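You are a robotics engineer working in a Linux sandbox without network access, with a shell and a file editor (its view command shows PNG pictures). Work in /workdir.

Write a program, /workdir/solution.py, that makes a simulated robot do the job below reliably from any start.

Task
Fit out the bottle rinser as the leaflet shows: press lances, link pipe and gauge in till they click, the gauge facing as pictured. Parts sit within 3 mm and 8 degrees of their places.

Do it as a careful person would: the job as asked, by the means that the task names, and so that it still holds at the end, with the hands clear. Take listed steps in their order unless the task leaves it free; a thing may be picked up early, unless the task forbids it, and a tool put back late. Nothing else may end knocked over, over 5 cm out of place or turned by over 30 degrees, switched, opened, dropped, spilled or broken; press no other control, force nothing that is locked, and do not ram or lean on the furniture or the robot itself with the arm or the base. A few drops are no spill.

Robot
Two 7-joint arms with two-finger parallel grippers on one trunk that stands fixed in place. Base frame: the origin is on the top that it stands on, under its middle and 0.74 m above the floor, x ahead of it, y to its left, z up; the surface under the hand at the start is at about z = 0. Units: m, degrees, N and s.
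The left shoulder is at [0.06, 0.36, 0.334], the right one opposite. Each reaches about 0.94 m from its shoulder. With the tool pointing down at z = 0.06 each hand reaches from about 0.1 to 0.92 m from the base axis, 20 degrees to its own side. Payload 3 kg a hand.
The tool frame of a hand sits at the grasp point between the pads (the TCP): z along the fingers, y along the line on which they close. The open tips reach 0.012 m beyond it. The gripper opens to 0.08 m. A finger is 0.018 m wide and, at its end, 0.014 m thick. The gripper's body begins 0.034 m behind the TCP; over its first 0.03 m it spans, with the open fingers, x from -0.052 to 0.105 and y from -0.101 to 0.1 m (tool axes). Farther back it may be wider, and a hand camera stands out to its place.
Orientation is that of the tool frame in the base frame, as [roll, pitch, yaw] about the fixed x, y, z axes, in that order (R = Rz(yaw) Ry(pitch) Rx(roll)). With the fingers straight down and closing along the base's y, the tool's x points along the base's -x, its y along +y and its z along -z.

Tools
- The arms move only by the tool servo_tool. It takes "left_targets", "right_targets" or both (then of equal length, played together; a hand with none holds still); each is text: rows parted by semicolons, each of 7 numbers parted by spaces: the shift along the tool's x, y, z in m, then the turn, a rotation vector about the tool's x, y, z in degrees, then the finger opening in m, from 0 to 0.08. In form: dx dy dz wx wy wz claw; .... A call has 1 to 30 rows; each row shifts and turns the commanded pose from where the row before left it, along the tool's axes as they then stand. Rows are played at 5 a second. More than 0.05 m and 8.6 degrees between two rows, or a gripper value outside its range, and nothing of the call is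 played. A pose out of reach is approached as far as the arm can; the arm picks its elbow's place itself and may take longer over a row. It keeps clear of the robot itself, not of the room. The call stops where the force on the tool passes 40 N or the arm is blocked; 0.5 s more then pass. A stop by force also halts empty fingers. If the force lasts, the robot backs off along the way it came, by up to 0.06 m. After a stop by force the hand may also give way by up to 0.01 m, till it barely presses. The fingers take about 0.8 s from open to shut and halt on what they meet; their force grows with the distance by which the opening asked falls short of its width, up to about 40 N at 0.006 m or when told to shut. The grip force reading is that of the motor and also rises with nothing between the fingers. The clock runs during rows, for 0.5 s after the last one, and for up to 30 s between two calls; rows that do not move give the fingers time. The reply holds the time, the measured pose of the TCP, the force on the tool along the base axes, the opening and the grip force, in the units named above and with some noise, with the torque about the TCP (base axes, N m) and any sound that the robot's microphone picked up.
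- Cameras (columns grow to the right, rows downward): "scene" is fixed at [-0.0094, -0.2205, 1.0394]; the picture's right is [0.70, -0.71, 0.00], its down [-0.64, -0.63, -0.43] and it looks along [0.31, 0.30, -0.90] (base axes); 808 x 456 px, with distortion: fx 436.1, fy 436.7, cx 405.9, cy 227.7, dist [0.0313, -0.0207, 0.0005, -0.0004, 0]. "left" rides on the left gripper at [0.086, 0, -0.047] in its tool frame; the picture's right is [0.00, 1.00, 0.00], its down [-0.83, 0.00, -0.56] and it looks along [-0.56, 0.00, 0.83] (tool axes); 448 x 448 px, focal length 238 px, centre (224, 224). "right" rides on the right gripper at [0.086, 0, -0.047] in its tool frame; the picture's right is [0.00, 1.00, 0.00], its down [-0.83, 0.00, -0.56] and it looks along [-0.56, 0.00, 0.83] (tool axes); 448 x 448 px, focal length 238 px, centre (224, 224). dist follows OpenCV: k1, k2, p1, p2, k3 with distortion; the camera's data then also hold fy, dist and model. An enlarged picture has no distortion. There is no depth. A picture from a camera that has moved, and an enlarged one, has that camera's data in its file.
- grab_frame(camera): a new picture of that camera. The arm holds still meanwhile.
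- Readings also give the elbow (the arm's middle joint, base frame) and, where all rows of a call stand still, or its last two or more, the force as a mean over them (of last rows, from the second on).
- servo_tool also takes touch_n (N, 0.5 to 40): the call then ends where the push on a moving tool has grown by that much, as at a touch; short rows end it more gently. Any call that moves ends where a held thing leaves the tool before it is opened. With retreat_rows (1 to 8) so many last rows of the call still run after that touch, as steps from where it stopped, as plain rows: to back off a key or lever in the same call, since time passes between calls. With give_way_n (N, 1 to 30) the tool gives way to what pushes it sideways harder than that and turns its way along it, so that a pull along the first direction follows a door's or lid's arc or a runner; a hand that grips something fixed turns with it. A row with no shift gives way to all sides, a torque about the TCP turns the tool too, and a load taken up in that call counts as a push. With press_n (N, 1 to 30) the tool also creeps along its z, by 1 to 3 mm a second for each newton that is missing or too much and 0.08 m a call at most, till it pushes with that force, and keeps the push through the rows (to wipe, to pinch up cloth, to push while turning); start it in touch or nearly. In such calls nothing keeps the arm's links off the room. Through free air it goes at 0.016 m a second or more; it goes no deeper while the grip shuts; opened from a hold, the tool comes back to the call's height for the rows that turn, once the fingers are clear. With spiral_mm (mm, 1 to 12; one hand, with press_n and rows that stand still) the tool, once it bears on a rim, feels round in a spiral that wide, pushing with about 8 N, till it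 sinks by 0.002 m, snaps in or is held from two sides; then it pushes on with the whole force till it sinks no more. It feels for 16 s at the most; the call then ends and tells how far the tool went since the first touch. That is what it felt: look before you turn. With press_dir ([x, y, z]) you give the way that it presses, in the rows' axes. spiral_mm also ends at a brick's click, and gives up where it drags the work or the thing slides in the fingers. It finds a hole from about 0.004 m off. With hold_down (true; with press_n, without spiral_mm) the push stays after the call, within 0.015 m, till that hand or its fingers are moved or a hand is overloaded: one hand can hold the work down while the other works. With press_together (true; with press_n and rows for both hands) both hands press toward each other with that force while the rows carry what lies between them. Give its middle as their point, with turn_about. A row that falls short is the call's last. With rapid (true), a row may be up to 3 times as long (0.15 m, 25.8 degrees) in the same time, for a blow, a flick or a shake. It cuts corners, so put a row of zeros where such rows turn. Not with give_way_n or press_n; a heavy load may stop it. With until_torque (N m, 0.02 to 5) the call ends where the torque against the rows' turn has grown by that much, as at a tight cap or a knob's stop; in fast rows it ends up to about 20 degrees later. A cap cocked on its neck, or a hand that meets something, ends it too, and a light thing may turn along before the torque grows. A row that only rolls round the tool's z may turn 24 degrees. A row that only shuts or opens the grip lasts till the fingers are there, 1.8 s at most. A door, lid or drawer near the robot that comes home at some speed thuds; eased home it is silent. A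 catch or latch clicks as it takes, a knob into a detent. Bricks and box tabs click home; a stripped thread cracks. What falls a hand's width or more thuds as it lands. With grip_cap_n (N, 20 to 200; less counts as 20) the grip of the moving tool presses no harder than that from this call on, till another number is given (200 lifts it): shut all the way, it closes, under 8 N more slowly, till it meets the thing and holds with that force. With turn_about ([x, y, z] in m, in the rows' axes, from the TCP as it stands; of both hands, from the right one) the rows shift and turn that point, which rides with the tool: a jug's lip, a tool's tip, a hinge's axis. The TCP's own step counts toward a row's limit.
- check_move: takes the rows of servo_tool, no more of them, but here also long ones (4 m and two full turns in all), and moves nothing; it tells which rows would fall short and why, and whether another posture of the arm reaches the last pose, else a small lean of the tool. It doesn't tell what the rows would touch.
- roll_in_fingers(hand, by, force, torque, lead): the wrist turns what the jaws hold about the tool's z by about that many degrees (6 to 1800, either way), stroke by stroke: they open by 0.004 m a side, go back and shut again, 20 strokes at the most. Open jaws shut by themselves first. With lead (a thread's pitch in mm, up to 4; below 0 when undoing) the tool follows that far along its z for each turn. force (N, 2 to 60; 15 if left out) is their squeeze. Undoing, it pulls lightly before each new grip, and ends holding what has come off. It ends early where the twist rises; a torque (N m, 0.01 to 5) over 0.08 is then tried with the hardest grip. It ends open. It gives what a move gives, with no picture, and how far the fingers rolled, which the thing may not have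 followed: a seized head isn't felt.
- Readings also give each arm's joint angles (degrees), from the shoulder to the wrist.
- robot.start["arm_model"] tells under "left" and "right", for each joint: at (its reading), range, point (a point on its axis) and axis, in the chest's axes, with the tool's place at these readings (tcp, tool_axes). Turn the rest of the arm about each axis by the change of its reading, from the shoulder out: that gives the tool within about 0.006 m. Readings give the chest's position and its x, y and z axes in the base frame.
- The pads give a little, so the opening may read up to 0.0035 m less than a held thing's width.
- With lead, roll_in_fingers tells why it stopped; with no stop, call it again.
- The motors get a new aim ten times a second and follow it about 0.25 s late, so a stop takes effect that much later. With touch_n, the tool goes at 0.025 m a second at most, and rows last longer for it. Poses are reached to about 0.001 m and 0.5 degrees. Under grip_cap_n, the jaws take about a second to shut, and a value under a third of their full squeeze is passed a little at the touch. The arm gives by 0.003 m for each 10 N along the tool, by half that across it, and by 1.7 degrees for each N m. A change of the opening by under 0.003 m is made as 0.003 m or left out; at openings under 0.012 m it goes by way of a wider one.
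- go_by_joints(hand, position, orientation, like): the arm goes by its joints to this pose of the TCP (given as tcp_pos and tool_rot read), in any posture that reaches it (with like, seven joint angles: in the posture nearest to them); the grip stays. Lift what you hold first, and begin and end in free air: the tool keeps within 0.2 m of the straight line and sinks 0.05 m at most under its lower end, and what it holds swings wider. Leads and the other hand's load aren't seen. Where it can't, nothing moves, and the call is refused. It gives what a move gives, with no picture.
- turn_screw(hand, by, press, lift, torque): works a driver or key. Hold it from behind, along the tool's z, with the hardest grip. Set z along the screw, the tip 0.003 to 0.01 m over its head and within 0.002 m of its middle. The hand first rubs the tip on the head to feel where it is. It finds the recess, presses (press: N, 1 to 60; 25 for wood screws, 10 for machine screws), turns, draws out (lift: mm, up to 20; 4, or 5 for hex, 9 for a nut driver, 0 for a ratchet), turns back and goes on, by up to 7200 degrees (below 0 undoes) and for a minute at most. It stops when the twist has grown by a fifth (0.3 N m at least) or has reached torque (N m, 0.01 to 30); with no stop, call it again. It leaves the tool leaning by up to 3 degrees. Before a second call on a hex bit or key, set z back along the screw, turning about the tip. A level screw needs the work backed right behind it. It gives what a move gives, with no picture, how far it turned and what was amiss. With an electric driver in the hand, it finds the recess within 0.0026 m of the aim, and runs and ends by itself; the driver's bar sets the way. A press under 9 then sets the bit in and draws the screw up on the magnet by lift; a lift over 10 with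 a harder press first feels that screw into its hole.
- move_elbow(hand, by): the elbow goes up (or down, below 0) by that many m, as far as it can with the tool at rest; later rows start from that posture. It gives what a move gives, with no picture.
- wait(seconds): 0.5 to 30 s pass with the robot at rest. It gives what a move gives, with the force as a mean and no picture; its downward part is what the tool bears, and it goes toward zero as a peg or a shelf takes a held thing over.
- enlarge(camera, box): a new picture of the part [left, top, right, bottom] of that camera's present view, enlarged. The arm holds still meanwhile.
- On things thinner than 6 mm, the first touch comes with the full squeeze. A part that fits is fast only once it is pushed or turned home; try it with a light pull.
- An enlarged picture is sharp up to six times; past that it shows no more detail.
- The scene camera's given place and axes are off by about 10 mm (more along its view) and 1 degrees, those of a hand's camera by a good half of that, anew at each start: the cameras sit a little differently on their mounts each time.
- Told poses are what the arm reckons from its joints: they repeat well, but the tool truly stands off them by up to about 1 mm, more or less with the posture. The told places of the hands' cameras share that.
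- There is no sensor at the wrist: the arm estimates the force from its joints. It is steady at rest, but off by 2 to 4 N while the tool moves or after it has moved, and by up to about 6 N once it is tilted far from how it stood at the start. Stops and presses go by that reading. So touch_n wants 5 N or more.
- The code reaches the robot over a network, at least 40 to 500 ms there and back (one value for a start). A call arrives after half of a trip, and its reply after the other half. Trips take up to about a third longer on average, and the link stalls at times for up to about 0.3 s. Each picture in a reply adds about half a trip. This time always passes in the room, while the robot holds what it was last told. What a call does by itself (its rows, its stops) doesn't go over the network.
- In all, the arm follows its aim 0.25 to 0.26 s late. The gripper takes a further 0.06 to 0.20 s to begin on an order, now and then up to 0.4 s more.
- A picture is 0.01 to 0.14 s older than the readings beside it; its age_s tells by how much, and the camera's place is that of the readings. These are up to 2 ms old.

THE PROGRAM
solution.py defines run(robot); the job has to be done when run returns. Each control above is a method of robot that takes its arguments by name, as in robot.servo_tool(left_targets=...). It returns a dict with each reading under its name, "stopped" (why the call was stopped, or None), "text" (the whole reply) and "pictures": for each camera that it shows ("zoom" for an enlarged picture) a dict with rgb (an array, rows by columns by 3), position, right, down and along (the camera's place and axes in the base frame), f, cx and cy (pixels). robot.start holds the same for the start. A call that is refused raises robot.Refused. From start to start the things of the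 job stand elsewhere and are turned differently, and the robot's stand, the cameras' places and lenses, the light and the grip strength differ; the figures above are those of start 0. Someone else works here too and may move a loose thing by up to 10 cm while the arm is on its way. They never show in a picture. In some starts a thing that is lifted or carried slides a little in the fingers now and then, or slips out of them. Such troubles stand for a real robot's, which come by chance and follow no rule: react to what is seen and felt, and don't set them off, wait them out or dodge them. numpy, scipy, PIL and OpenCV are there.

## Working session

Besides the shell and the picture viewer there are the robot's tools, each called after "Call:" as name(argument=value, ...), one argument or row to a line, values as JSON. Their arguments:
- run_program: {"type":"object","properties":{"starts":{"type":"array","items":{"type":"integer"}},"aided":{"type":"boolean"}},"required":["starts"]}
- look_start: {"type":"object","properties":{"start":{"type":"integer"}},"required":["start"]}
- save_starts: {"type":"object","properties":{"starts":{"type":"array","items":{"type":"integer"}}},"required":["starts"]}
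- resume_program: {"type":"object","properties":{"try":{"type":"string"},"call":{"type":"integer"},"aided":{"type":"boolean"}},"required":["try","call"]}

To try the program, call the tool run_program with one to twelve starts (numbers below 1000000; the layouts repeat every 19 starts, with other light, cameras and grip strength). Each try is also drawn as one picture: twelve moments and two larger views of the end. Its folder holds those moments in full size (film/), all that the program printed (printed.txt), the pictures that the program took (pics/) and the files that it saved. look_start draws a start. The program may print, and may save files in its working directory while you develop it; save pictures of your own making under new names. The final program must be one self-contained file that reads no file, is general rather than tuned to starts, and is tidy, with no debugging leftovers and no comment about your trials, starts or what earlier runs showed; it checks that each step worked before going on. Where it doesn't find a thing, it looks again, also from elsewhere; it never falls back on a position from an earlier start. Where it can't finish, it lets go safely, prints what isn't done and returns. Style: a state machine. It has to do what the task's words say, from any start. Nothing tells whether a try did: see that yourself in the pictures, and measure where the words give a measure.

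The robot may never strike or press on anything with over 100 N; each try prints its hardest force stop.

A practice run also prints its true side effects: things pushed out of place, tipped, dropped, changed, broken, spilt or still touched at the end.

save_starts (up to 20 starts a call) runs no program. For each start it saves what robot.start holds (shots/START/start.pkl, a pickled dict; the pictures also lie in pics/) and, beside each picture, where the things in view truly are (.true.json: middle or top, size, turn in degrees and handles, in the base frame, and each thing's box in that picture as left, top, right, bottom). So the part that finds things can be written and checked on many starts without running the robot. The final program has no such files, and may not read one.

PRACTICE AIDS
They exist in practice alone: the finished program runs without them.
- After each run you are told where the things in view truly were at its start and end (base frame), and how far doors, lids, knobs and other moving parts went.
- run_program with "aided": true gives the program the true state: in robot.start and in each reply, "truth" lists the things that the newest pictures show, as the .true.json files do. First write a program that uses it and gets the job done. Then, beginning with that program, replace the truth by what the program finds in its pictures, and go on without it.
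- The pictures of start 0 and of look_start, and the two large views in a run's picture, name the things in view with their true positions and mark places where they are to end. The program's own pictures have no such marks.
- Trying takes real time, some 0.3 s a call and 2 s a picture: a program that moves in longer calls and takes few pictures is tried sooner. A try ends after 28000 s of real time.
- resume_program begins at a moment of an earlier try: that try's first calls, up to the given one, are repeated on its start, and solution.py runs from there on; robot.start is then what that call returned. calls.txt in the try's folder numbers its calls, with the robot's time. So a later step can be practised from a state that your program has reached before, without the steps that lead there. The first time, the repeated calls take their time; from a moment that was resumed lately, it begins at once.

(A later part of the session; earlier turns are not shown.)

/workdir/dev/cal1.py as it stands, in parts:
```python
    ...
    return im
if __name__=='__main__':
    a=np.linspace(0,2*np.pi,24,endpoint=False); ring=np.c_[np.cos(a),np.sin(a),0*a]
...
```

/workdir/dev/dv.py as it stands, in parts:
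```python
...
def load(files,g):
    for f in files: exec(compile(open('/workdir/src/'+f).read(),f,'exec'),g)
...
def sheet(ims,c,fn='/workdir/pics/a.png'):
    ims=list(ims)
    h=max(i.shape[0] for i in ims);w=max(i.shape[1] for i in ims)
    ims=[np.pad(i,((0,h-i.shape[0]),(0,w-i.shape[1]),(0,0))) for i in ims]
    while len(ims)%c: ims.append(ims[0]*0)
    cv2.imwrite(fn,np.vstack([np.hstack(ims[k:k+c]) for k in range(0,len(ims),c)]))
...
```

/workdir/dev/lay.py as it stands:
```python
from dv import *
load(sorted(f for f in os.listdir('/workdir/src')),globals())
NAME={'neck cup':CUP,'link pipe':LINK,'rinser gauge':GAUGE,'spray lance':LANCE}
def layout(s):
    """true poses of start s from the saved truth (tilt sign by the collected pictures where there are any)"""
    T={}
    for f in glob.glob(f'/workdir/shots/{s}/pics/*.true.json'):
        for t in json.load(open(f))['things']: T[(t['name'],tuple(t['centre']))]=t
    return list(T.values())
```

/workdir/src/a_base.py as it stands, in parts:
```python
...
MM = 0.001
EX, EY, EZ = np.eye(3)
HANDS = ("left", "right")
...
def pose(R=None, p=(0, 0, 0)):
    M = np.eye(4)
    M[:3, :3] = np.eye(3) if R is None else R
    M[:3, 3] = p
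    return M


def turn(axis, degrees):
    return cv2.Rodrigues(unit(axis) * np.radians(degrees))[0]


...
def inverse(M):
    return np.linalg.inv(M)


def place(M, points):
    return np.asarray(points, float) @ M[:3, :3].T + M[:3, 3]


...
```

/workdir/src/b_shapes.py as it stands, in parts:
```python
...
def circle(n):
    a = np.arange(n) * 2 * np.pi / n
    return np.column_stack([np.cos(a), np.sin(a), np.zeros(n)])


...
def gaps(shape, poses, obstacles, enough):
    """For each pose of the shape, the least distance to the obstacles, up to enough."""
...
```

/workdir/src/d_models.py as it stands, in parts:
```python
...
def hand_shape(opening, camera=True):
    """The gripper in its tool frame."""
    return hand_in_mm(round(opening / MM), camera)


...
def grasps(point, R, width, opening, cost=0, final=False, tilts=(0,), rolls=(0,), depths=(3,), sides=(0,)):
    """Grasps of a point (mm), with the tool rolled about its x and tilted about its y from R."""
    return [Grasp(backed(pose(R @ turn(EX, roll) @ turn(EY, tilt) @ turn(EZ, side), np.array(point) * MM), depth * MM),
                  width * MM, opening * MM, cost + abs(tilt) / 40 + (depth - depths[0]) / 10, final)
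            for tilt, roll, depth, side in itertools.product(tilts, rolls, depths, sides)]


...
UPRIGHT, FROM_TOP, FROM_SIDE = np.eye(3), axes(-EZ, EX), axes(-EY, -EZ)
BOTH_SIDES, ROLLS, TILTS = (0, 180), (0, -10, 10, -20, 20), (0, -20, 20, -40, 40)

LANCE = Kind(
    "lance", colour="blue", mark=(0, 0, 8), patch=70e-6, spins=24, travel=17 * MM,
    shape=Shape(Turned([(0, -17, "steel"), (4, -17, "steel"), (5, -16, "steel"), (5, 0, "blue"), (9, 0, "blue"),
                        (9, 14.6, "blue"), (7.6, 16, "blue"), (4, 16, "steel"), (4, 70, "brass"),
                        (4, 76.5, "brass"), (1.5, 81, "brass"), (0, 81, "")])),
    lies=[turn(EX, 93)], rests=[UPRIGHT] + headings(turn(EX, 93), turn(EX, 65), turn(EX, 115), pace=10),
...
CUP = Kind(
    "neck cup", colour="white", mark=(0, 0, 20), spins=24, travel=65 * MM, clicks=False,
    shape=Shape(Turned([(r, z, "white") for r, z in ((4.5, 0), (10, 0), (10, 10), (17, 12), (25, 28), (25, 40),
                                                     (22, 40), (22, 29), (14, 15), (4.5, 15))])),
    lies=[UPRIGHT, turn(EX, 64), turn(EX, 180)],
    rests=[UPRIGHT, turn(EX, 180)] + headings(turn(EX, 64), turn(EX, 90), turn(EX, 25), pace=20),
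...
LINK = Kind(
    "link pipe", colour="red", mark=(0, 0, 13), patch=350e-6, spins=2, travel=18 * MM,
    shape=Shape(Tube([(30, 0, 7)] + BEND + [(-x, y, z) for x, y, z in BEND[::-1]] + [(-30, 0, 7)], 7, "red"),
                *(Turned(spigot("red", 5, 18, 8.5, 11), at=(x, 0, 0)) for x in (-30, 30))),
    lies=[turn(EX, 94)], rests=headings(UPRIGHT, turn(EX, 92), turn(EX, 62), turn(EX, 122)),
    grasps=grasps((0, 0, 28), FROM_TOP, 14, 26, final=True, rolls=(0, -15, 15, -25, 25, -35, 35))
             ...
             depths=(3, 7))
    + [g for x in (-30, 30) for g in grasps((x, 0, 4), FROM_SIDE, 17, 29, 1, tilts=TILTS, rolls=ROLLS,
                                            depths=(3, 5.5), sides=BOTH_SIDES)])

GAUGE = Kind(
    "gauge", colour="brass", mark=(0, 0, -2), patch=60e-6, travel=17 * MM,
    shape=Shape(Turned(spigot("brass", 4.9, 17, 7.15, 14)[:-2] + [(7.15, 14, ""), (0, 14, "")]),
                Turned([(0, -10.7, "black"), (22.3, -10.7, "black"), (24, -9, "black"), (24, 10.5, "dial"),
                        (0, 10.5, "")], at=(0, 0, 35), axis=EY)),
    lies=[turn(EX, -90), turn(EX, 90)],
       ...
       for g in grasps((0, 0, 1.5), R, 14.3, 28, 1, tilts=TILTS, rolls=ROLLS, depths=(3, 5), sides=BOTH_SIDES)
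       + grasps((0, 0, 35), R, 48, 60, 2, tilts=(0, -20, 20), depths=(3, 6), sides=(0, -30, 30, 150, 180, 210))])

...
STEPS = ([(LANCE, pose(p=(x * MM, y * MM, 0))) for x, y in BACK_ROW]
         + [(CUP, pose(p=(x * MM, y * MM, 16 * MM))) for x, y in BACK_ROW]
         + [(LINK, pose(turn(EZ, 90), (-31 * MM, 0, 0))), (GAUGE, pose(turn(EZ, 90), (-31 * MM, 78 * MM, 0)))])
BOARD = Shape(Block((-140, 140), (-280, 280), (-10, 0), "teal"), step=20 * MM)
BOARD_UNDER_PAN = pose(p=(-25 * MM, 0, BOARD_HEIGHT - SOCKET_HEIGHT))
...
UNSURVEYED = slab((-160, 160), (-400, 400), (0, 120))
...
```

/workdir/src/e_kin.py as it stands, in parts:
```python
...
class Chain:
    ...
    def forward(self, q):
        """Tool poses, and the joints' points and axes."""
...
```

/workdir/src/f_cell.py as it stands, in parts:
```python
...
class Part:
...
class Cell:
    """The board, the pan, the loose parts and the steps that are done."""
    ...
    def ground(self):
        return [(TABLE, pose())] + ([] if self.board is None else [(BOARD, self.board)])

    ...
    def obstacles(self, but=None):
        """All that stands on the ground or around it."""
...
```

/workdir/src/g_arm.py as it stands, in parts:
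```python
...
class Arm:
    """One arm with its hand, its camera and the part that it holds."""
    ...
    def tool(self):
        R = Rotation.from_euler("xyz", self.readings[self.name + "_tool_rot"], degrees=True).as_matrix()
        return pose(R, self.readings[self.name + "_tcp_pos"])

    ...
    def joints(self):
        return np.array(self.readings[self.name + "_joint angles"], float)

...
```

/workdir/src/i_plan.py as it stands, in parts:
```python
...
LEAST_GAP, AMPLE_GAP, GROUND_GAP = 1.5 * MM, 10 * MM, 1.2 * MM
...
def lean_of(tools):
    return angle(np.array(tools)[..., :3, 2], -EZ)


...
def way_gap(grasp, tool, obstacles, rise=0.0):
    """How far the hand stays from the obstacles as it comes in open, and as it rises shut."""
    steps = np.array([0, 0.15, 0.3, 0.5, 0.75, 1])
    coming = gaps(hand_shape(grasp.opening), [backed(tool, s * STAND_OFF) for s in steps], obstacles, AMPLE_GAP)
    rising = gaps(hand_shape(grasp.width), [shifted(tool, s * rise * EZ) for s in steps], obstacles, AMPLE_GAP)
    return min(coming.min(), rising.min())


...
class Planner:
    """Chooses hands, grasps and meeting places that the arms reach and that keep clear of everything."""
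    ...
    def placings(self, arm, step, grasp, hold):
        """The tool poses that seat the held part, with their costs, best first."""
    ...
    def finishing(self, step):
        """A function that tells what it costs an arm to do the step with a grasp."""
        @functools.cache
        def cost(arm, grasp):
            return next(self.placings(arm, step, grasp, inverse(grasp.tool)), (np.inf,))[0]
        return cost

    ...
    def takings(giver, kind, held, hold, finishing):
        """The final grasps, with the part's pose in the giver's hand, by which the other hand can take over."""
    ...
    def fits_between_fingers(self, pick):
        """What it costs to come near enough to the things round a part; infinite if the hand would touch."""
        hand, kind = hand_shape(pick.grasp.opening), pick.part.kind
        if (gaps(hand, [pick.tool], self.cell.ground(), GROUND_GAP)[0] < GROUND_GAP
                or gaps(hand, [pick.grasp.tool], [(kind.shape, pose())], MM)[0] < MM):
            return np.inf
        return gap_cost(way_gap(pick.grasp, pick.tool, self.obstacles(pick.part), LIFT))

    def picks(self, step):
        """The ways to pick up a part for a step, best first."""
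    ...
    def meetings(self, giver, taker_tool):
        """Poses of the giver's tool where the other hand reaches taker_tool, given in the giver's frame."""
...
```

View /workdir/pics/a.png

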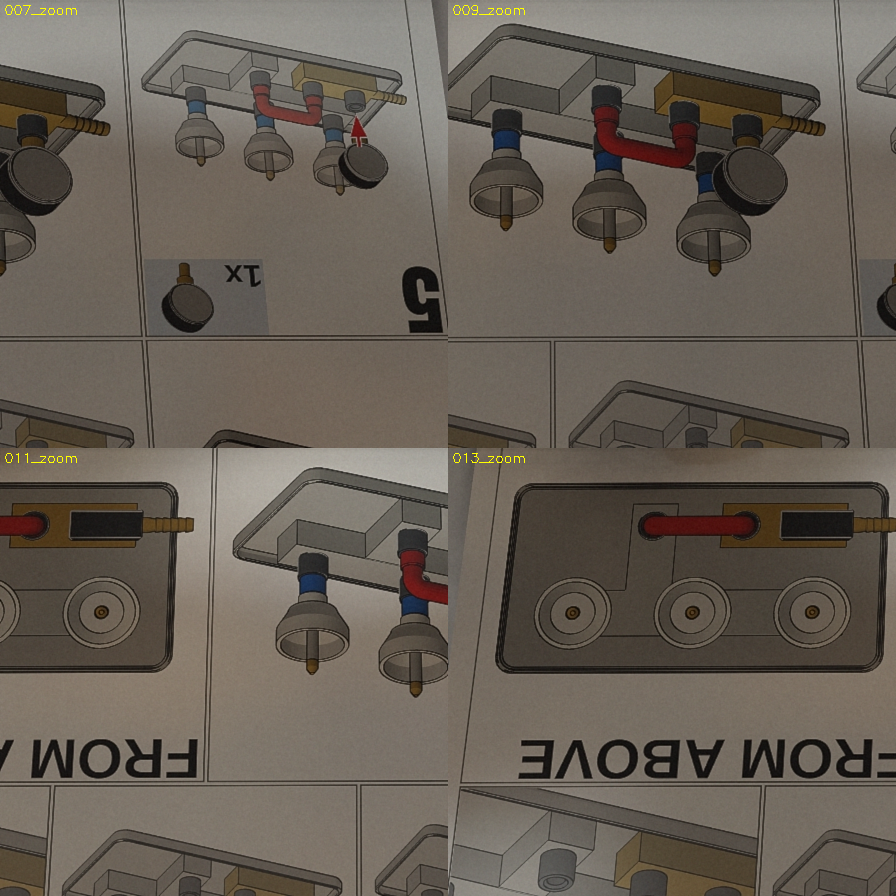

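```bash
cd /workdir/dev && cat > l2.py <<'E'
from lay import *
for s in range(19):
    T=layout(s); pan=[t for t in T if t['name']=='rinser pan']
    print(s,'pan',[(t['centre'][:2],t['yaw']) for t in pan],end=' | ')
    for t in sorted(T,key=lambda t:t['name']):
        if t['name'] in NAME: 
            d=np.array(t['centre'])*1000
            print('%s(%d,%d,z%d y%d t%d)'%(t['name'].split()[-1][:2],d[0],d[1],d[2],t['yaw'],t['tilt']),end=' ')
    print()
E
python l2.py
```

```text
0 pan [([0.331, 0.005], -90.0)] | pi(156,16,z17 y-96 t125) cu(300,-185,z30 y23 t0) cu(337,-271,z30 y125 t0) cu(164,-87,z30 y-149 t0) ga(212,109,z21 y132 t90) la(376,175,z59 y-90 t0) la(306,230,z59 y-90 t0) la(236,175,z59 y-90 t0) 
1 pan [([0.331, -0.044], -90.0)] | pi(190,-129,z19 y-158 t95) cu(386,-220,z30 y-90 t0) cu(308,-280,z30 y-90 t0) cu(223,-313,z30 y61 t0) ga(199,-230,z21 y-27 t90) la(376,125,z59 y-90 t0) la(306,180,z59 y-90 t0) la(236,125,z59 y-90 t0) 
2 pan [([0.381, -0.094], -90.0)] | pi(275,-129,z19 y78 t95) cu(436,-270,z30 y-90 t0) cu(335,-365,z30 y-4 t0) cu(240,-255,z30 y101 t0) ga(468,159,z21 y75 t90) la(426,75,z59 y-90 t0) la(356,130,z59 y-90 t0) la(286,75,z59 y-90 t0) 
3 pan [] | pi(291,-281,z18 y0 t126) cu(386,-205,z30 y-58 t0) cu(474,-240,z30 y-166 t0) cu(265,46,z30 y-12 t0) ga(248,145,z21 y-78 t90) la(426,175,z59 y-90 t0) la(356,230,z59 y-90 t0) la(286,175,z59 y-90 t0) 
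4 pan [([0.381, -0.044], -90.0)] | pi(251,-105,z38 y-90 t0) cu(436,-220,z30 y-90 t0) cu(412,-353,z20 y-47 t0) cu(239,-319,z30 y9 t0) ga(212,-80,z21 y174 t90) la(426,125,z59 y-90 t0) la(356,180,z59 y-90 t0) la(286,125,z59 y-90 t0) 
5 pan [([0.381, 0.006], -90.0)] | pi(322,-195,z19 y-168 t95) cu(458,-173,z30 y-105 t0) cu(353,-302,z20 y-168 t0) cu(249,-270,z30 y150 t0) ga(237,114,z21 y68 t90) la(426,175,z59 y-90 t0) la(356,230,z59 y-90 t0) la(286,175,z59 y-90 t0) 
6 pan [([0.381, 0.006], -90.0)] | pi(246,171,z19 y98 t95) cu(486,-160,z30 y1 t0) cu(345,-278,z30 y-42 t0) cu(241,-183,z30 y26 t0) ga(276,17,z21 y120 t90) la(426,175,z59 y-90 t0) la(356,230,z59 y-90 t0) la(286,175,z59 y-90 t0) 
7 pan [([0.331, 0.105], -90.0)] | pi(247,351,z19 y40 t95) cu(371,-95,z30 y-159 t0) cu(281,-210,z20 y173 t0) cu(178,-57,z30 y83 t0) ga(188,286,z21 y-17 t90) la(376,275,z59 y-90 t0) la(306,330,z59 y-90 t0) la(236,275,z59 y-90 t0) 
8 pan [([0.381, 0.055], -90.0)] | pi(238,100,z19 y-59 t95) cu(436,-120,z30 y-90 t0) cu(414,-211,z30 y-16 t0) cu(246,-205,z30 y-62 t0) ga(250,-99,z21 y-37 t90) la(426,225,z59 y-90 t0) la(356,280,z59 y-90 t0) la(286,225,z59 y-90 t0) 
9 pan [([0.381, 0.055], -90.0)] | pi(248,-214,z17 y107 t82) cu(469,-135,z30 y18 t0) cu(368,-205,z30 y165 t0) cu(280,-120,z30 y-90 t0) ga(241,201,z21 y-131 t90) la(426,225,z59 y-90 t0) la(356,280,z59 y-90 t0) la(286,225,z59 y-90 t0) 
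10 pan [([0.381, 0.006], -90.0)] | pi(266,-87,z19 y35 t95) cu(436,-170,z30 y-90 t0) cu(340,-313,z20 y-175 t0) cu(233,-213,z30 y-6 t0) ga(275,56,z21 y-10 t90) la(426,175,z59 y-90 t0) la(356,230,z59 y-90 t0) la(286,175,z59 y-90 t0) 
11 pan [([0.281, 0.005], -90.0)] | pi(120,-226,z15 y-24 t82) cu(336,-170,z30 y-90 t0) cu(228,-262,z30 y-70 t0) cu(135,-150,z30 y16 t0) ga(125,146,z21 y-57 t90) la(326,175,z59 y-90 t0) la(256,230,z59 y-90 t0) la(186,175,z59 y-90 t0) 
12 pan [([0.381, 0.006], -90.0)] | pi(249,113,z19 y163 t95) cu(436,-170,z30 y-90 t0) cu(449,-244,z30 y143 t0) cu(276,-249,z30 y179 t0) ga(217,12,z21 y-166 t90) la(426,175,z59 y-90 t0) la(356,230,z59 y-90 t0) la(286,175,z59 y-90 t0) 
13 pan [([0.381, 0.005], -90.0)] | pi(249,-117,z19 y-15 t95) cu(436,-170,z30 y-90 t0) cu(337,-323,z20 y37 t0) cu(219,-228,z30 y-134 t0) ga(237,259,z21 y126 t90) la(426,175,z59 y-90 t0) la(356,230,z59 y-90 t0) la(286,175,z59 y-90 t0) 
14 pan [([0.381, 0.005], -90.0)] | pi(246,19,z19 y-167 t95) cu(436,-170,z30 y-90 t0) cu(356,-302,z20 y179 t0) cu(252,-236,z30 y32 t0) ga(243,115,z21 y-100 t90) la(426,175,z59 y-90 t0) la(356,230,z59 y-90 t0) la(286,175,z59 y-90 t0) 
15 pan [([0.381, 0.006], -90.0)] | pi(229,-213,z19 y97 t95) cu(429,-195,z30 y20 t0) cu(358,-320,z18 y-29 t64) cu(234,-122,z30 y-107 t0) ga(308,243,z21 y-127 t90) la(426,175,z59 y-90 t0) la(356,230,z59 y-90 t0) la(286,175,z59 y-90 t0) 
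16 pan [([0.381, 0.005], -90.0)] | pi(241,-34,z19 y-25 t95) cu(470,-206,z30 y148 t0) cu(408,-290,z20 y157 t0) cu(223,-224,z30 y-14 t0) ga(278,114,z21 y154 t90) la(426,175,z59 y-90 t0) la(356,230,z59 y-90 t0) la(286,175,z59 y-90 t0) 
17 pan [([0.381, 0.005], -90.0)] | pi(281,-39,z19 y74 t95) cu(436,-170,z30 y-90 t0) cu(454,-259,z30 y30 t0) cu(235,-159,z30 y-177 t0) ga(224,202,z21 y-122 t90) la(426,175,z59 y-90 t0) la(356,230,z59 y-90 t0) la(286,175,z59 y-90 t0) 
18 pan [([0.331, 0.005], -90.0)] | pi(158,11,z18 y-89 t126) cu(328,-174,z30 y-39 t0) cu(304,-278,z30 y28 t0) cu(230,-170,z30 y-90 t0) ga(225,-235,z21 y42 t90) la(376,175,z59 y-90 t0) la(306,230,z59 y-90 t0) la(236,175,z59 y-90 t0) 
```

```bash
cd /workdir/dev && cat > p1.py <<'E'
from lay import *
L={}
for f in('lay0.pkl','lay1.pkl'): L.update(pickle.load(open(f,'rb')))
class Fake:
    class Refused(Exception): pass
def setup(s):
    st=pickle.load(open(f'/workdir/shots/{s}/start.pkl','rb')); rb=Fake(); rb.start=st
    cell=Cell(); R=dict(st); arms=[Arm(rb,h,R,cell) for h in HANDS]; arms[0].other,arms[1].other=arms[1],arms[0]
    cell.pan=L[s][0]; cell.board=cell.pan@BOARD_UNDER_PAN; cell.surveyed=True
    cell.loose=[Part(NAME[n],M) for n,M in L[s][1]]
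    for a in arms: put(a,a.easy)
    return cell,arms,Planner(cell,arms)
def put(a,q):
    T=a.chain.forward(q[None])[0][0]; R=a.readings
    R[a.name+'_joint angles']=q; R[a.name+'_tcp_pos']=T[:3,3]; R[a.name+'_tool_rot']=Rotation.from_matrix(T[:3,:3]).as_euler('xyz',degrees=True)
def gname(k,g):
    return '%s#%d%s w%d p%s'%(k.name,k.grasps.index(g),'F' if g.final else '',g.width*1000,(g.tool[:3,3]*1000).round().astype(int).tolist())
if __name__=='__main__':
  for s in sorted(L)[int(sys.argv[1])::2]:
    cell,arms,P=setup(s); print('== start',s)
    for step,(k,_) in enumerate(STEPS):
        t=time.time(); pk=next(P.picks(step),None); dt=time.time()-t
        if pk is None: print(step,'NO PICK',k.name,'%.1fs'%dt); part=[p for p in cell.loose if p.kind is k][0]
        else:
            part=pk.part; gap=way_gap(pk.grasp,pk.tool,P.obstacles(part),LIFT); cell.loose.remove(part)
            hold=inverse(pk.grasp.tool); pl=next(P.placings(pk.arm,step,pk.grasp,hold),None); txt=''
            if pl: txt='direct %.1f lean %d'%(pl[0],lean_of(pl[1]))
            else:
                tk=next(P.takings(pk.arm,k,pk.grasp,hold,P.finishing(step)),None)
                if tk:
                    m=next(P.meetings(pk.arm,tk[1]@tk[0].tool),None)
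                    txt='handover '+gname(k,tk[0])+' fin %.1f'%P.finishing(step)(pk.arm.other,tk[0])+(' meet %s lean %d/%d'%(m[:3,3].round(2),lean_of(m),lean_of(m@tk[1]@tk[0].tool)) if m is not None else ' NO MEET')
                else: txt='DETOUR'
            if step>=6 or not pl or gap<0.005 or pl[0]>2: print(step,pk.arm.name,gname(k,pk.grasp),'lean %d gap %.1f'%(lean_of(pk.tool),gap*1000),txt,'%.1fs %.1fs'%(dt,time.time()-t))
        if part in cell.loose: cell.loose.remove(part)
        cell.done.add(step)
E
(python p1.py 0 > /tmp/o0 2>&1 & python p1.py 1 >/tmp/o1 2>&1; wait; cat /tmp/o0 /tmp/o1)
```

```text
== start 0
6 left link pipe#205 w17 p[30, 4, 0] lean 4 gap 10.0 handover link pipe#2F w14 p[0, -1, 31] fin 3.0 meet [ 0.4  -0.12  0.2 ] lean 52/92 1.7s 2.7s
7 right gauge#142 w14 p[0, -3, 2] lean 0 gap 2.8 handover gauge#1F w22 p[0, 0, 53] fin 2.1 meet [ 0.4  -0.12  0.2 ] lean 45/44 3.8s 4.5s
== start 3
6 left link pipe#103 w17 p[-30, 2, 2] lean 3 gap 10.0 handover link pipe#2F w14 p[0, -1, 31] fin 3.0 meet [0.33 0.   0.2 ] lean 57/57 0.8s 1.9s
7 right gauge#144 w14 p[0, -5, 2] lean 0 gap 4.7 handover gauge#0F w22 p[0, 0, 53] fin 2.0 meet [0.27 0.   0.2 ] lean 57/57 2.0s 2.8s
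== start 5
6 right link pipe#65 w17 p[-30, 5, 2] lean 15 gap 10.0 handover link pipe#1F w14 p[0, 1, 31] fin 3.0 meet [ 0.4  -0.12  0.2 ] lean 47/47 3.2s 4.2s
7 right gauge#142 w14 p[0, -3, 2] lean 0 gap 10.0 handover gauge#0F w22 p[0, 0, 53] fin 2.0 meet [0.27 0.   0.2 ] lean 57/57 0.6s 1.3s
== start 8
6 NO PICK link pipe 0.7s
7 left gauge#142 w14 p[0, -3, 2] lean 1 gap 7.6 handover gauge#1F w22 p[0, 0, 53] fin 2.2 meet [0.4 0.  0.2] lean 45/44 0.9s 1.7s
== start 11
6 left link pipe#153 w17 p[31, 5, 4] lean 8 gap 10.0 handover link pipe#2F w14 p[0, -1, 31] fin 3.0 meet [0.4  0.12 0.2 ] lean 32/72 0.8s 1.6s
7 right gauge#142 w14 p[0, -3, 2] lean 0 gap 10.0 handover gauge#1F w22 p[0, 0, 53] fin 2.4 meet [0.4 0.  0.2] lean 45/44 0.7s 1.4s
== start 15
6 left link pipe#165 w17 p[30, 5, 2] lean 15 gap 10.0 handover link pipe#2F w14 p[0, -1, 31] fin 3.0 meet [0.4  0.12 0.2 ] lean 47/47 1.6s 2.6s
7 right gauge#142 w14 p[0, -3, 2] lean 1 gap 7.6 handover gauge#0F w22 p[0, 0, 53] fin 2.0 meet [0.27 0.   0.2 ] lean 57/57 0.8s 1.5s
== start 1
6 NO PICK link pipe 1.1s
7 left gauge#260 w48 p[0, -6, 33] lean 17 gap 8.5 handover gauge#1F w22 p[0, 0, 53] fin 2.1 meet [0.4 0.  0.2] lean 55/54 1.4s 2.1s
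== start 4
6 left link pipe#3F w14 p[0, 1, 31] lean 25 gap 10.0 direct 0.3 lean 25 1.5s 1.6s
7 right gauge#150 w14 p[-1, -3, 2] lean 10 gap 10.0 handover gauge#0F w22 p[0, 0, 53] fin 2.1 meet [ 0.4  -0.12  0.2 ] lean 45/44 1.4s 2.1s
== start 7
6 right link pipe#146 w17 p[30, 5, 4] lean 4 gap 10.0 DETOUR 2.4s 3.0s
7 NO PICK gauge 0.5s
== start 9
6 left link pipe#20 w14 p[0, 7, 29] lean 6 gap 10.0 DETOUR 1.1s 1.7s
7 right gauge#144 w14 p[0, -5, 2] lean 0 gap 7.5 handover gauge#1F w22 p[0, 0, 53] fin 2.1 meet [ 0.4  -0.12  0.2 ] lean 45/44 0.7s 1.5s
== start 14
6 left link pipe#174 w17 p[31, 5, 2] lean 18 gap 10.0 handover link pipe#2F w14 p[0, -1, 31] fin 3.0 meet [0.4 0.  0.2] lean 68/69 3.1s 4.1s
7 right gauge#144 w14 p[0, -5, 2] lean 0 gap 8.7 handover gauge#0F w22 p[0, 0, 53] fin 2.0 meet [0.27 0.   0.2 ] lean 57/57 1.2s 1.9s
== start 18
6 left link pipe#205 w17 p[30, 4, 0] lean 4 gap 10.0 handover link pipe#2F w14 p[0, -1, 31] fin 3.0 meet [ 0.4  -0.12  0.2 ] lean 52/92 1.0s 2.1s
7 left gauge#142 w14 p[0, -3, 2] lean 2 gap 9.8 handover gauge#1F w22 p[0, 0, 53] fin 2.1 meet [0.4 0.  0.2] lean 45/44 0.6s 1.3s
```

```bash
cd /workdir/dev && cat > top.py <<'E'
from p1 import *
COL={'red':(0,0,255),'blue':(255,80,0),'brass':(0,180,220),'white':(255,255,255),'black':(90,90,90),'dial':(200,200,255),'steel':(170,170,170),'teal':(90,90,0),'dark':(50,50,50)}
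def top(items,c,span=0.12,n=440,ax=(1,0,2),label=''):
    im=np.zeros((n,n,3),np.uint8); P=[];C=[]
    for it in items:
        s,M=it[:2]; P.append(place(M,s.points)); C+=[it[2] if len(it)>2 else COL.get(k,(0,160,0)) for k in s.colours]
    P=np.vstack(P)-c
    for k in np.argsort(P[:,ax[2]]):
        u,v=-P[k,ax[0]]/span*n/2+n/2,-P[k,ax[1]]/span*n/2+n/2
        if 0<=u<n and 0<=v<n: cv2.circle(im,(int(u),int(v)),2,C[k],-1)
    cv2.putText(im,label,(4,14),0,0.45,(0,255,255),1); return im
if __name__=='__main__':
    ims=[]
    for s,k in((8,LINK),(1,LINK),(7,LINK),(7,GAUGE),(9,LINK),(4,GAUGE)):
        cell,arms,P=setup(s); part=[p for p in cell.loose if p.kind is k][0]
        ims.append(top([(BOARD,cell.board)]+[o for o in P.obstacles() if o[0].radius<0.3 and o[0] is not UNSURVEYED],part.middle,label=f'{s} {k.name}'))
    sheet(ims,3)
E
python top.py
```

```text
(no output)
```

View /workdir/pics/a.png

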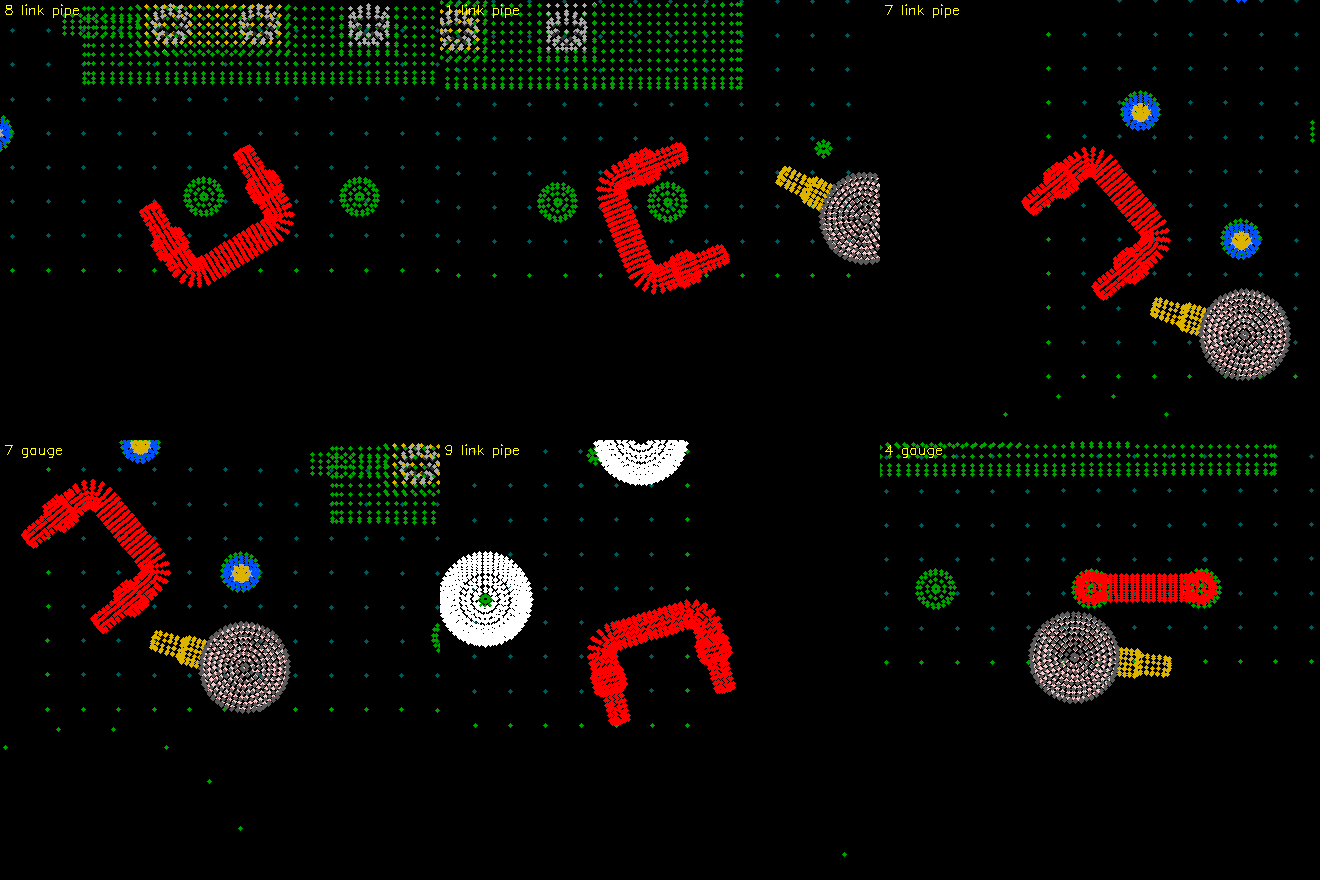

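```bash
cd /workdir/dev && cat > p2.py <<'E'
from p1 import *
for s in (7,9,0):
    cell,arms,P=setup(s); cell.done=set(range(6)); cell.loose=[p for p in cell.loose if p.kind in(LINK,GAUGE)]
    fin=P.finishing(6)
    print(s,[[round(float(fin(a,g)),1) for g in LINK.grasps if g.final] for a in arms])
    part=[p for p in cell.loose if p.kind is LINK][0]; print(Rotation.from_matrix(part.pose[:3,:3]).as_euler('xyz',degrees=True),part.pose[:3,3])
    for pk in itertools.islice(P.picks(6),12):
        tk=next(P.takings(pk.arm,LINK,pk.grasp,inverse(pk.grasp.tool),fin),None)
        print(pk.arm.name,gname(LINK,pk.grasp),np.round(pk.grasp.tool[:3,2],2),int(lean_of(pk.tool)),tk and gname(LINK,tk[0]),'%.1f'%(1000*way_gap(pk.grasp,pk.tool,P.obstacles(part),LIFT)))
E
python p2.py
```

```text
7 [[inf, 3.4, 3.3, 0.5, 0.4, 0.7, 0.8], [inf, 3.5, 3.0, 0.7, 0.4, 0.7, 0.4]]
[94.2936  0.2809 39.4974] [0.2419 0.3587 0.019 ]
right link pipe#146 w17 p[30, 5, 4] [ 0. -1.  0.] 4 None 10.0
right link pipe#26 w14 p[0, -7, 27] [0.   1.   0.09] 0 None 10.0
right link pipe#24 w14 p[0, 7, 27] [ 0.   -1.    0.09] 0 None 10.0
left link pipe#145 w17 p[30, 5, 4] [ 0. -1.  0.] 4 None 10.0
left link pipe#146 w17 p[30, 5, 4] [ 0. -1.  0.] 4 None 10.0
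left link pipe#26 w14 p[0, -7, 27] [0.   1.   0.09] 0 None 10.0
right link pipe#145 w17 p[30, 5, 4] [ 0. -1.  0.] 4 None 10.0
9 [[inf, 2.9, 3.0, 0.3, 0.6, 0.3, 0.5], [inf, 3.5, 3.0, 0.7, 0.3, 0.6, 0.3]]
[ 81.6618  -5.9371 106.7737] [ 0.2389 -0.2176  0.0158]
left link pipe#20 w14 p[0, 7, 29] [ 0.   -1.   -0.09] 6 None 10.0
left link pipe#22 w14 p[0, -7, 29] [ 0.    1.   -0.09] 6 None 10.0
0 [[inf, 3.0, 3.4, 0.3, 0.6, 0.3, 0.5], [inf, 3.4, 3.0, 0.6, 0.3, 0.5, 0.3]]
[125.4508   0.6662 -96.1161] [0.1645 0.0157 0.023 ]
left link pipe#205 w17 p[30, 4, 0] [ 0.   -0.77  0.64] 4 link pipe#2F w14 p[0, -1, 31] 10.0
right link pipe#105 w17 p[-30, 4, 0] [ 0.   -0.77  0.64] 4 link pipe#1F w14 p[0, 1, 31] 9.3
right link pipe#205 w17 p[30, 4, 0] [ 0.   -0.77  0.64] 4 link pipe#1F w14 p[0, 1, 31] 10.0
left link pipe#105 w17 p[-30, 4, 0] [ 0.   -0.77  0.64] 4 link pipe#2F w14 p[0, -1, 31] 9.3
```

```bash
cd /workdir && python - <<'E'
import re
s=open('src/d_models.py').read()
s=s.replace('''    + [g for x in (-30, 30) for g in grasps((x, 0, 4), FROM_SIDE, 17, 29, 1, tilts=TILTS, rolls=ROLLS,
                                            depths=(3, 5.5), sides=BOTH_SIDES)])''','''    + grasps((0, 0, -11), FROM_SIDE, 70, 80, 0.5, tilts=TILTS, depths=DEPTHS, sides=BOTH_SIDES)
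    + [g for x in (-30, 30) for g in grasps((x, 0, 2), FROM_SIDE, 17, 29, 1, tilts=TILTS, rolls=ROLLS,
                                            depths=DEPTHS, sides=BOTH_SIDES)])''')
s=s.replace("BOTH_SIDES, ROLLS, TILTS = (0, 180), (0, -10, 10, -20, 20), (0, -20, 20, -40, 40)","BOTH_SIDES, ROLLS, TILTS, DEPTHS = (0, 180), (0, -10, 10, -20, 20), (0, -20, 20, -40, 40), (3, 5.5, 8)")
s=s.replace("(depth - depths[0]) / 10","(depth - depths[0]) / 5")
s=s.replace('''       + grasps((0, 0, 35), R, 48, 60, 2, tilts=(0, -20, 20), depths=(3, 6), sides=(0, -30, 30, 150, 180, 210))])''','''       + [g for around in (0, -25, 25, -50, 50) for g in grasps(
           (0, 0, 35), R @ turn(EZ, around), 48, 60, 2, tilts=TILTS, depths=(3, 6), sides=BOTH_SIDES)]])''')
open('src/d_models.py','w').write(s)
s=open('src/i_plan.py').read()
s=s.replace('''        hand, kind = hand_shape(pick.grasp.opening), pick.part.kind
        if (gaps(hand, [pick.tool], self.cell.ground(), GROUND_GAP)[0] < GROUND_GAP
                or gaps(hand, [pick.grasp.tool], [(kind.shape, pose())], MM)[0] < MM):
            return np.inf
''','''        hand, shut = hand_shape(pick.grasp.opening), hand_shape(pick.grasp.width + 4 * MM)
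        if (gaps(hand, [pick.tool], self.cell.ground(), GROUND_GAP)[0] < GROUND_GAP
                or gaps(shut, [pick.grasp.tool], [(pick.part.kind.shape, pose())], MM)[0] < MM):
            return np.inf
''')
open('src/i_plan.py','w').write(s)
s=open('dev/p1.py').read()
s=s.replace("class Fake:",'''for s in range(19):
    if s in L: continue
    T=layout(s); la=[t['centre'] for t in T if t['name']=='spray lance']; pan=pose(p=[max(c[0] for c in la)-0.045,min(c[1] for c in la)-0.170,0.054]); P=[]
    for t in T:
        if t['name'] not in NAME: continue
        k=NAME[t['name']]
        R=turn(EZ,t['yaw'])@turn(EX,t['tilt']) if k is not GAUGE else turn(EZ,t['yaw']+180)@turn(EX,-90)
        P.append((t['name'],pose(R,np.array(t['centre'])-R@k.shape.middle)))
    L[s]=(pan,P)
class Fake:''')
open('dev/p1.py','w').write(s)
E
cd dev; (python p1.py 0 > /tmp/o0 2>&1 & python p1.py 1 >/tmp/o1 2>&1; wait; cat /tmp/o0 /tmp/o1)
```

```text
== start 0
6 left link pipe#313 w17 p[30, 2, 0] lean 4 gap 10.0 handover link pipe#4F w14 p[0, -1, 31] fin 0.3 meet [0.4 0.  0.2] lean 52/52 1.6s 2.4s
7 right gauge#206 w14 p[0, -3, 2] lean 0 gap 2.8 handover gauge#1F w22 p[0, 0, 53] fin 2.1 meet [ 0.4  -0.12  0.2 ] lean 45/44 5.0s 5.7s
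== start 2
6 NO PICK link pipe 2.0s
7 left gauge#206 w14 p[0, -3, 2] lean 0 gap 10.0 handover gauge#1F w22 p[0, 0, 53] fin 2.1 meet [0.4 0.  0.2] lean 45/44 0.6s 1.3s
== start 4
6 left link pipe#3F w14 p[0, 1, 31] lean 25 gap 10.0 direct 0.3 lean 25 1.5s 1.6s
7 right gauge#214 w14 p[-1, -3, 2] lean 10 gap 10.0 handover gauge#0F w22 p[0, 0, 53] fin 2.1 meet [ 0.4  -0.12  0.2 ] lean 45/44 1.2s 1.9s
== start 6
6 right link pipe#45 w70 p[0, 5, -11] lean 5 gap 10.0 handover link pipe#5F w14 p[0, 2, 30] fin 0.3 meet [ 0.4  -0.12  0.2 ] lean 69/69 0.9s 1.7s
7 right gauge#352 w48 p[-1, -6, 33] lean 20 gap 7.2 handover gauge#0F w22 p[0, 0, 53] fin 2.0 meet [0.4 0.  0.2] lean 54/53 3.1s 3.8s
== start 8
6 right link pipe#46 w70 p[0, 5, -11] lean 4 gap 10.0 handover link pipe#5F w14 p[0, 2, 30] fin 0.3 meet [0.4 0.  0.2] lean 62/62 0.8s 1.6s
7 left gauge#206 w14 p[0, -3, 2] lean 1 gap 7.6 handover gauge#1F w22 p[0, 0, 53] fin 2.2 meet [0.4 0.  0.2] lean 45/44 0.8s 1.5s
== start 10
6 left link pipe#47 w70 p[0, 8, -11] lean 5 gap 6.8 handover link pipe#4F w14 p[0, -1, 31] fin 0.3 meet [0.27 0.   0.2 ] lean 65/65 1.8s 2.5s
7 left gauge#368 w48 p[0, -6, 35] lean 0 gap 6.1 DETOUR 4.9s 5.4s
== start 12
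6 right link pipe#235 w17 p[31, 3, 2] lean 11 gap 10.0 handover link pipe#3F w14 p[0, 1, 31] fin 0.3 meet [0.33 0.12 0.2 ] lean 57/57 1.0s 1.8s
7 right gauge#206 w14 p[0, -3, 2] lean 0 gap 2.4 handover gauge#0F w22 p[0, 0, 53] fin 2.0 meet [0.27 0.   0.2 ] lean 57/57 9.1s 9.8s
== start 14
6 right link pipe#225 w17 p[30, 5, 2] lean 4 gap 10.0 handover link pipe#1F w14 p[0, 1, 31] fin 3.0 meet [0.4  0.12 0.2 ] lean 52/52 2.2s 3.0s
7 right gauge#208 w14 p[0, -5, 2] lean 0 gap 8.7 handover gauge#0F w22 p[0, 0, 53] fin 2.0 meet [0.27 0.   0.2 ] lean 57/57 1.1s 1.8s
== start 16
6 left link pipe#46 w70 p[0, 5, -11] lean 5 gap 10.0 handover link pipe#6F w14 p[0, -2, 30] fin 0.3 meet [0.4 0.  0.2] lean 62/62 0.8s 1.5s
7 left gauge#386 w48 p[0, -3, 35] lean 0 gap 2.0 DETOUR 5.3s 5.7s
== start 18
6 right link pipe#163 w17 p[-30, 2, 0] lean 4 gap 10.0 handover link pipe#3F w14 p[0, 1, 31] fin 0.3 meet [0.4 0.  0.2] lean 52/52 1.5s 2.2s
7 left gauge#206 w14 p[0, -3, 2] lean 2 gap 9.8 handover gauge#1F w22 p[0, 0, 53] fin 2.1 meet [0.4 0.  0.2] lean 45/44 0.6s 1.2s
== start 1
6 left link pipe#46 w70 p[0, 5, -11] lean 5 gap 7.1 handover link pipe#6F w14 p[0, -2, 30] fin 0.2 meet [0.4 0.  0.2] lean 62/62 1.3s 2.2s
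7 left gauge#312 w48 p[0, -6, 33] lean 17 gap 8.5 handover gauge#1F w22 p[0, 0, 53] fin 2.1 meet [0.4 0.  0.2] lean 55/54 1.8s 2.6s
== start 3
6 left link pipe#43 w70 p[0, 3, -11] lean 36 gap 10.0 handover link pipe#6F w14 p[0, -2, 30] fin 0.3 meet [0.4  0.12 0.2 ] lean 69/69 0.8s 1.6s
7 right gauge#208 w14 p[0, -5, 2] lean 0 gap 4.7 handover gauge#0F w22 p[0, 0, 53] fin 2.0 meet [0.27 0.   0.2 ] lean 57/57 2.4s 3.1s
== start 5
6 left link pipe#43 w70 p[0, 3, -11] lean 4 gap 10.0 handover link pipe#6F w14 p[0, -2, 30] fin 0.3 meet [0.4  0.12 0.2 ] lean 69/69 1.1s 1.9s
7 right gauge#206 w14 p[0, -3, 2] lean 0 gap 10.0 handover gauge#0F w22 p[0, 0, 53] fin 2.0 meet [0.27 0.   0.2 ] lean 57/57 0.6s 1.4s
== start 7
6 left link pipe#225 w17 p[30, 5, 2] lean 4 gap 10.0 handover link pipe#2F w14 p[0, -1, 31] fin 3.0 meet [0.4 0.  0.2] lean 52/52 2.2s 3.1s
7 NO PICK gauge 0.7s
== start 9
6 left link pipe#239 w17 p[31, 8, 2] lean 9 gap 10.0 handover link pipe#4F w14 p[0, -1, 31] fin 0.3 meet [0.4  0.12 0.2 ] lean 57/57 0.8s 1.6s
7 right gauge#208 w14 p[0, -5, 2] lean 0 gap 7.5 handover gauge#1F w22 p[0, 0, 53] fin 2.1 meet [ 0.4  -0.12  0.2 ] lean 45/44 0.8s 1.5s
== start 11
6 left link pipe#239 w17 p[31, 8, 2] lean 8 gap 10.0 handover link pipe#4F w14 p[0, -1, 31] fin 0.2 meet [0.4  0.12 0.2 ] lean 57/57 0.8s 1.6s
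7 right gauge#206 w14 p[0, -3, 2] lean 0 gap 10.0 handover gauge#1F w22 p[0, 0, 53] fin 2.4 meet [0.4 0.  0.2] lean 45/44 0.7s 1.4s
== start 13
6 left link pipe#46 w70 p[0, 5, -11] lean 5 gap 9.4 handover link pipe#6F w14 p[0, -2, 30] fin 0.3 meet [0.4 0.  0.2] lean 62/62 0.8s 1.6s
7 right gauge#206 w14 p[0, -3, 2] lean 0 gap 3.7 handover gauge#0F w22 p[0, 0, 53] fin 2.0 meet [0.27 0.   0.2 ] lean 57/57 2.4s 3.1s
== start 15
6 left link pipe#43 w70 p[0, 3, -11] lean 4 gap 10.0 handover link pipe#6F w14 p[0, -2, 30] fin 0.3 meet [0.4  0.12 0.2 ] lean 69/69 0.8s 1.6s
7 right gauge#206 w14 p[0, -3, 2] lean 1 gap 7.6 handover gauge#0F w22 p[0, 0, 53] fin 2.0 meet [0.27 0.   0.2 ] lean 57/57 0.7s 1.4s
== start 17
6 right link pipe#225 w17 p[30, 5, 2] lean 5 gap 3.4 handover link pipe#1F w14 p[0, 1, 31] fin 3.0 meet [0.4 0.  0.2] lean 52/52 3.4s 4.2s
7 right gauge#206 w14 p[0, -3, 2] lean 0 gap 10.0 handover gauge#0F w22 p[0, 0, 53] fin 2.0 meet [0.4 0.  0.2] lean 45/44 0.8s 1.5s
```

```bash
cd /workdir/dev && cat > p3.py <<'E'
from top import *
ims=[]
for s,k in((2,LINK),(17,LINK),(10,GAUGE),(16,GAUGE),(12,GAUGE),(0,GAUGE)):
    cell,arms,P=setup(s); part=[p for p in cell.loose if p.kind is k][0]
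    ims.append(top([(BOARD,cell.board)]+[o for o in P.obstacles() if o[0].radius<0.3 and o[0] is not UNSURVEYED],part.middle,label=f'{s} {k.name}'))
    for done in (0,3,6):
        cell.done=set(range(done)); keep=cell.loose; cell.loose=[p for p in keep if not(p.kind is LANCE and done>=3 or p.kind is CUP and done>=6)]
        pk=next(P.picks(6 if k is LINK else 7),None)
        print(s,k.name,done,pk and (gname(k,pk.grasp),int(lean_of(pk.tool)),'%.1f'%(1000*way_gap(pk.grasp,pk.tool,P.obstacles(part),LIFT))))
        cell.loose=keep
sheet(ims,3)
E
python p3.py
```

```text
2 link pipe 0 None
2 link pipe 3 None
2 link pipe 6 None
17 link pipe 0 ('link pipe#225 w17 p[30, 5, 2]', 5, '3.4')
17 link pipe 3 ('link pipe#225 w17 p[30, 5, 2]', 5, '3.4')
17 link pipe 6 ('link pipe#225 w17 p[30, 5, 2]', 5, '3.4')
10 gauge 0 ('gauge#368 w48 p[0, -6, 35]', 0, '6.1')
10 gauge 3 ('gauge#368 w48 p[0, -6, 35]', 0, '6.1')
10 gauge 6 ('gauge#368 w48 p[0, -6, 35]', 0, '6.1')
16 gauge 0 ('gauge#208 w14 p[0, -5, 2]', 0, '5.9')
16 gauge 3 ('gauge#208 w14 p[0, -5, 2]', 0, '5.9')
16 gauge 6 ('gauge#208 w14 p[0, -5, 2]', 0, '5.9')
12 gauge 0 ('gauge#206 w14 p[0, -3, 2]', 0, '2.4')
12 gauge 3 ('gauge#206 w14 p[0, -3, 2]', 0, '2.4')
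12 gauge 6 ('gauge#206 w14 p[0, -3, 2]', 0, '2.4')
0 gauge 0 ('gauge#206 w14 p[0, -3, 2]', 0, '2.8')
0 gauge 3 ('gauge#206 w14 p[0, -3, 2]', 0, '2.8')
0 gauge 6 ('gauge#206 w14 p[0, -3, 2]', 0, '2.8')
```

View /workdir/pics/a.png

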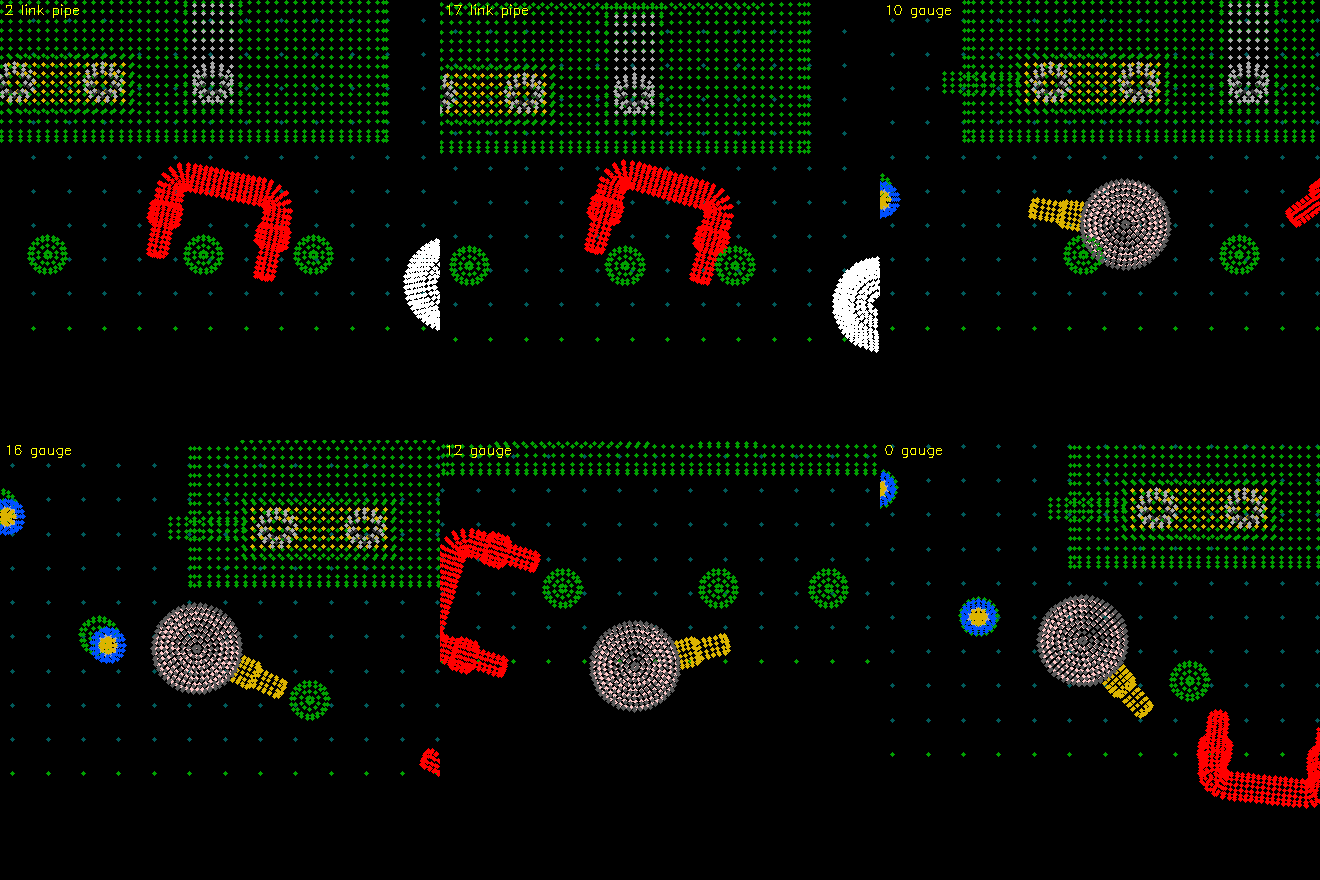

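```bash
cd /workdir/dev && sed -i 's/for c in la)-0.045/for c in la)-0.050/; s/for c in la)-0.170/for c in la)-0.175/' p1.py && python p3.py
```

```text
2 link pipe 0 None
2 link pipe 3 None
2 link pipe 6 None
17 link pipe 0 ('link pipe#227 w17 p[30, 8, 2]', 5, '6.0')
17 link pipe 3 ('link pipe#227 w17 p[30, 8, 2]', 5, '6.0')
17 link pipe 6 ('link pipe#227 w17 p[30, 8, 2]', 5, '6.0')
10 gauge 0 None
10 gauge 3 None
10 gauge 6 None
16 gauge 0 ('gauge#208 w14 p[0, -5, 2]', 0, '5.9')
16 gauge 3 ('gauge#208 w14 p[0, -5, 2]', 0, '5.9')
16 gauge 6 ('gauge#208 w14 p[0, -5, 2]', 0, '5.9')
12 gauge 0 ('gauge#206 w14 p[0, -3, 2]', 0, '5.7')
12 gauge 3 ('gauge#206 w14 p[0, -3, 2]', 0, '5.7')
12 gauge 6 ('gauge#206 w14 p[0, -3, 2]', 0, '5.7')
0 gauge 0 ('gauge#206 w14 p[0, -3, 2]', 0, '2.8')
0 gauge 3 ('gauge#206 w14 p[0, -3, 2]', 0, '2.8')
0 gauge 6 ('gauge#206 w14 p[0, -3, 2]', 0, '2.8')
```

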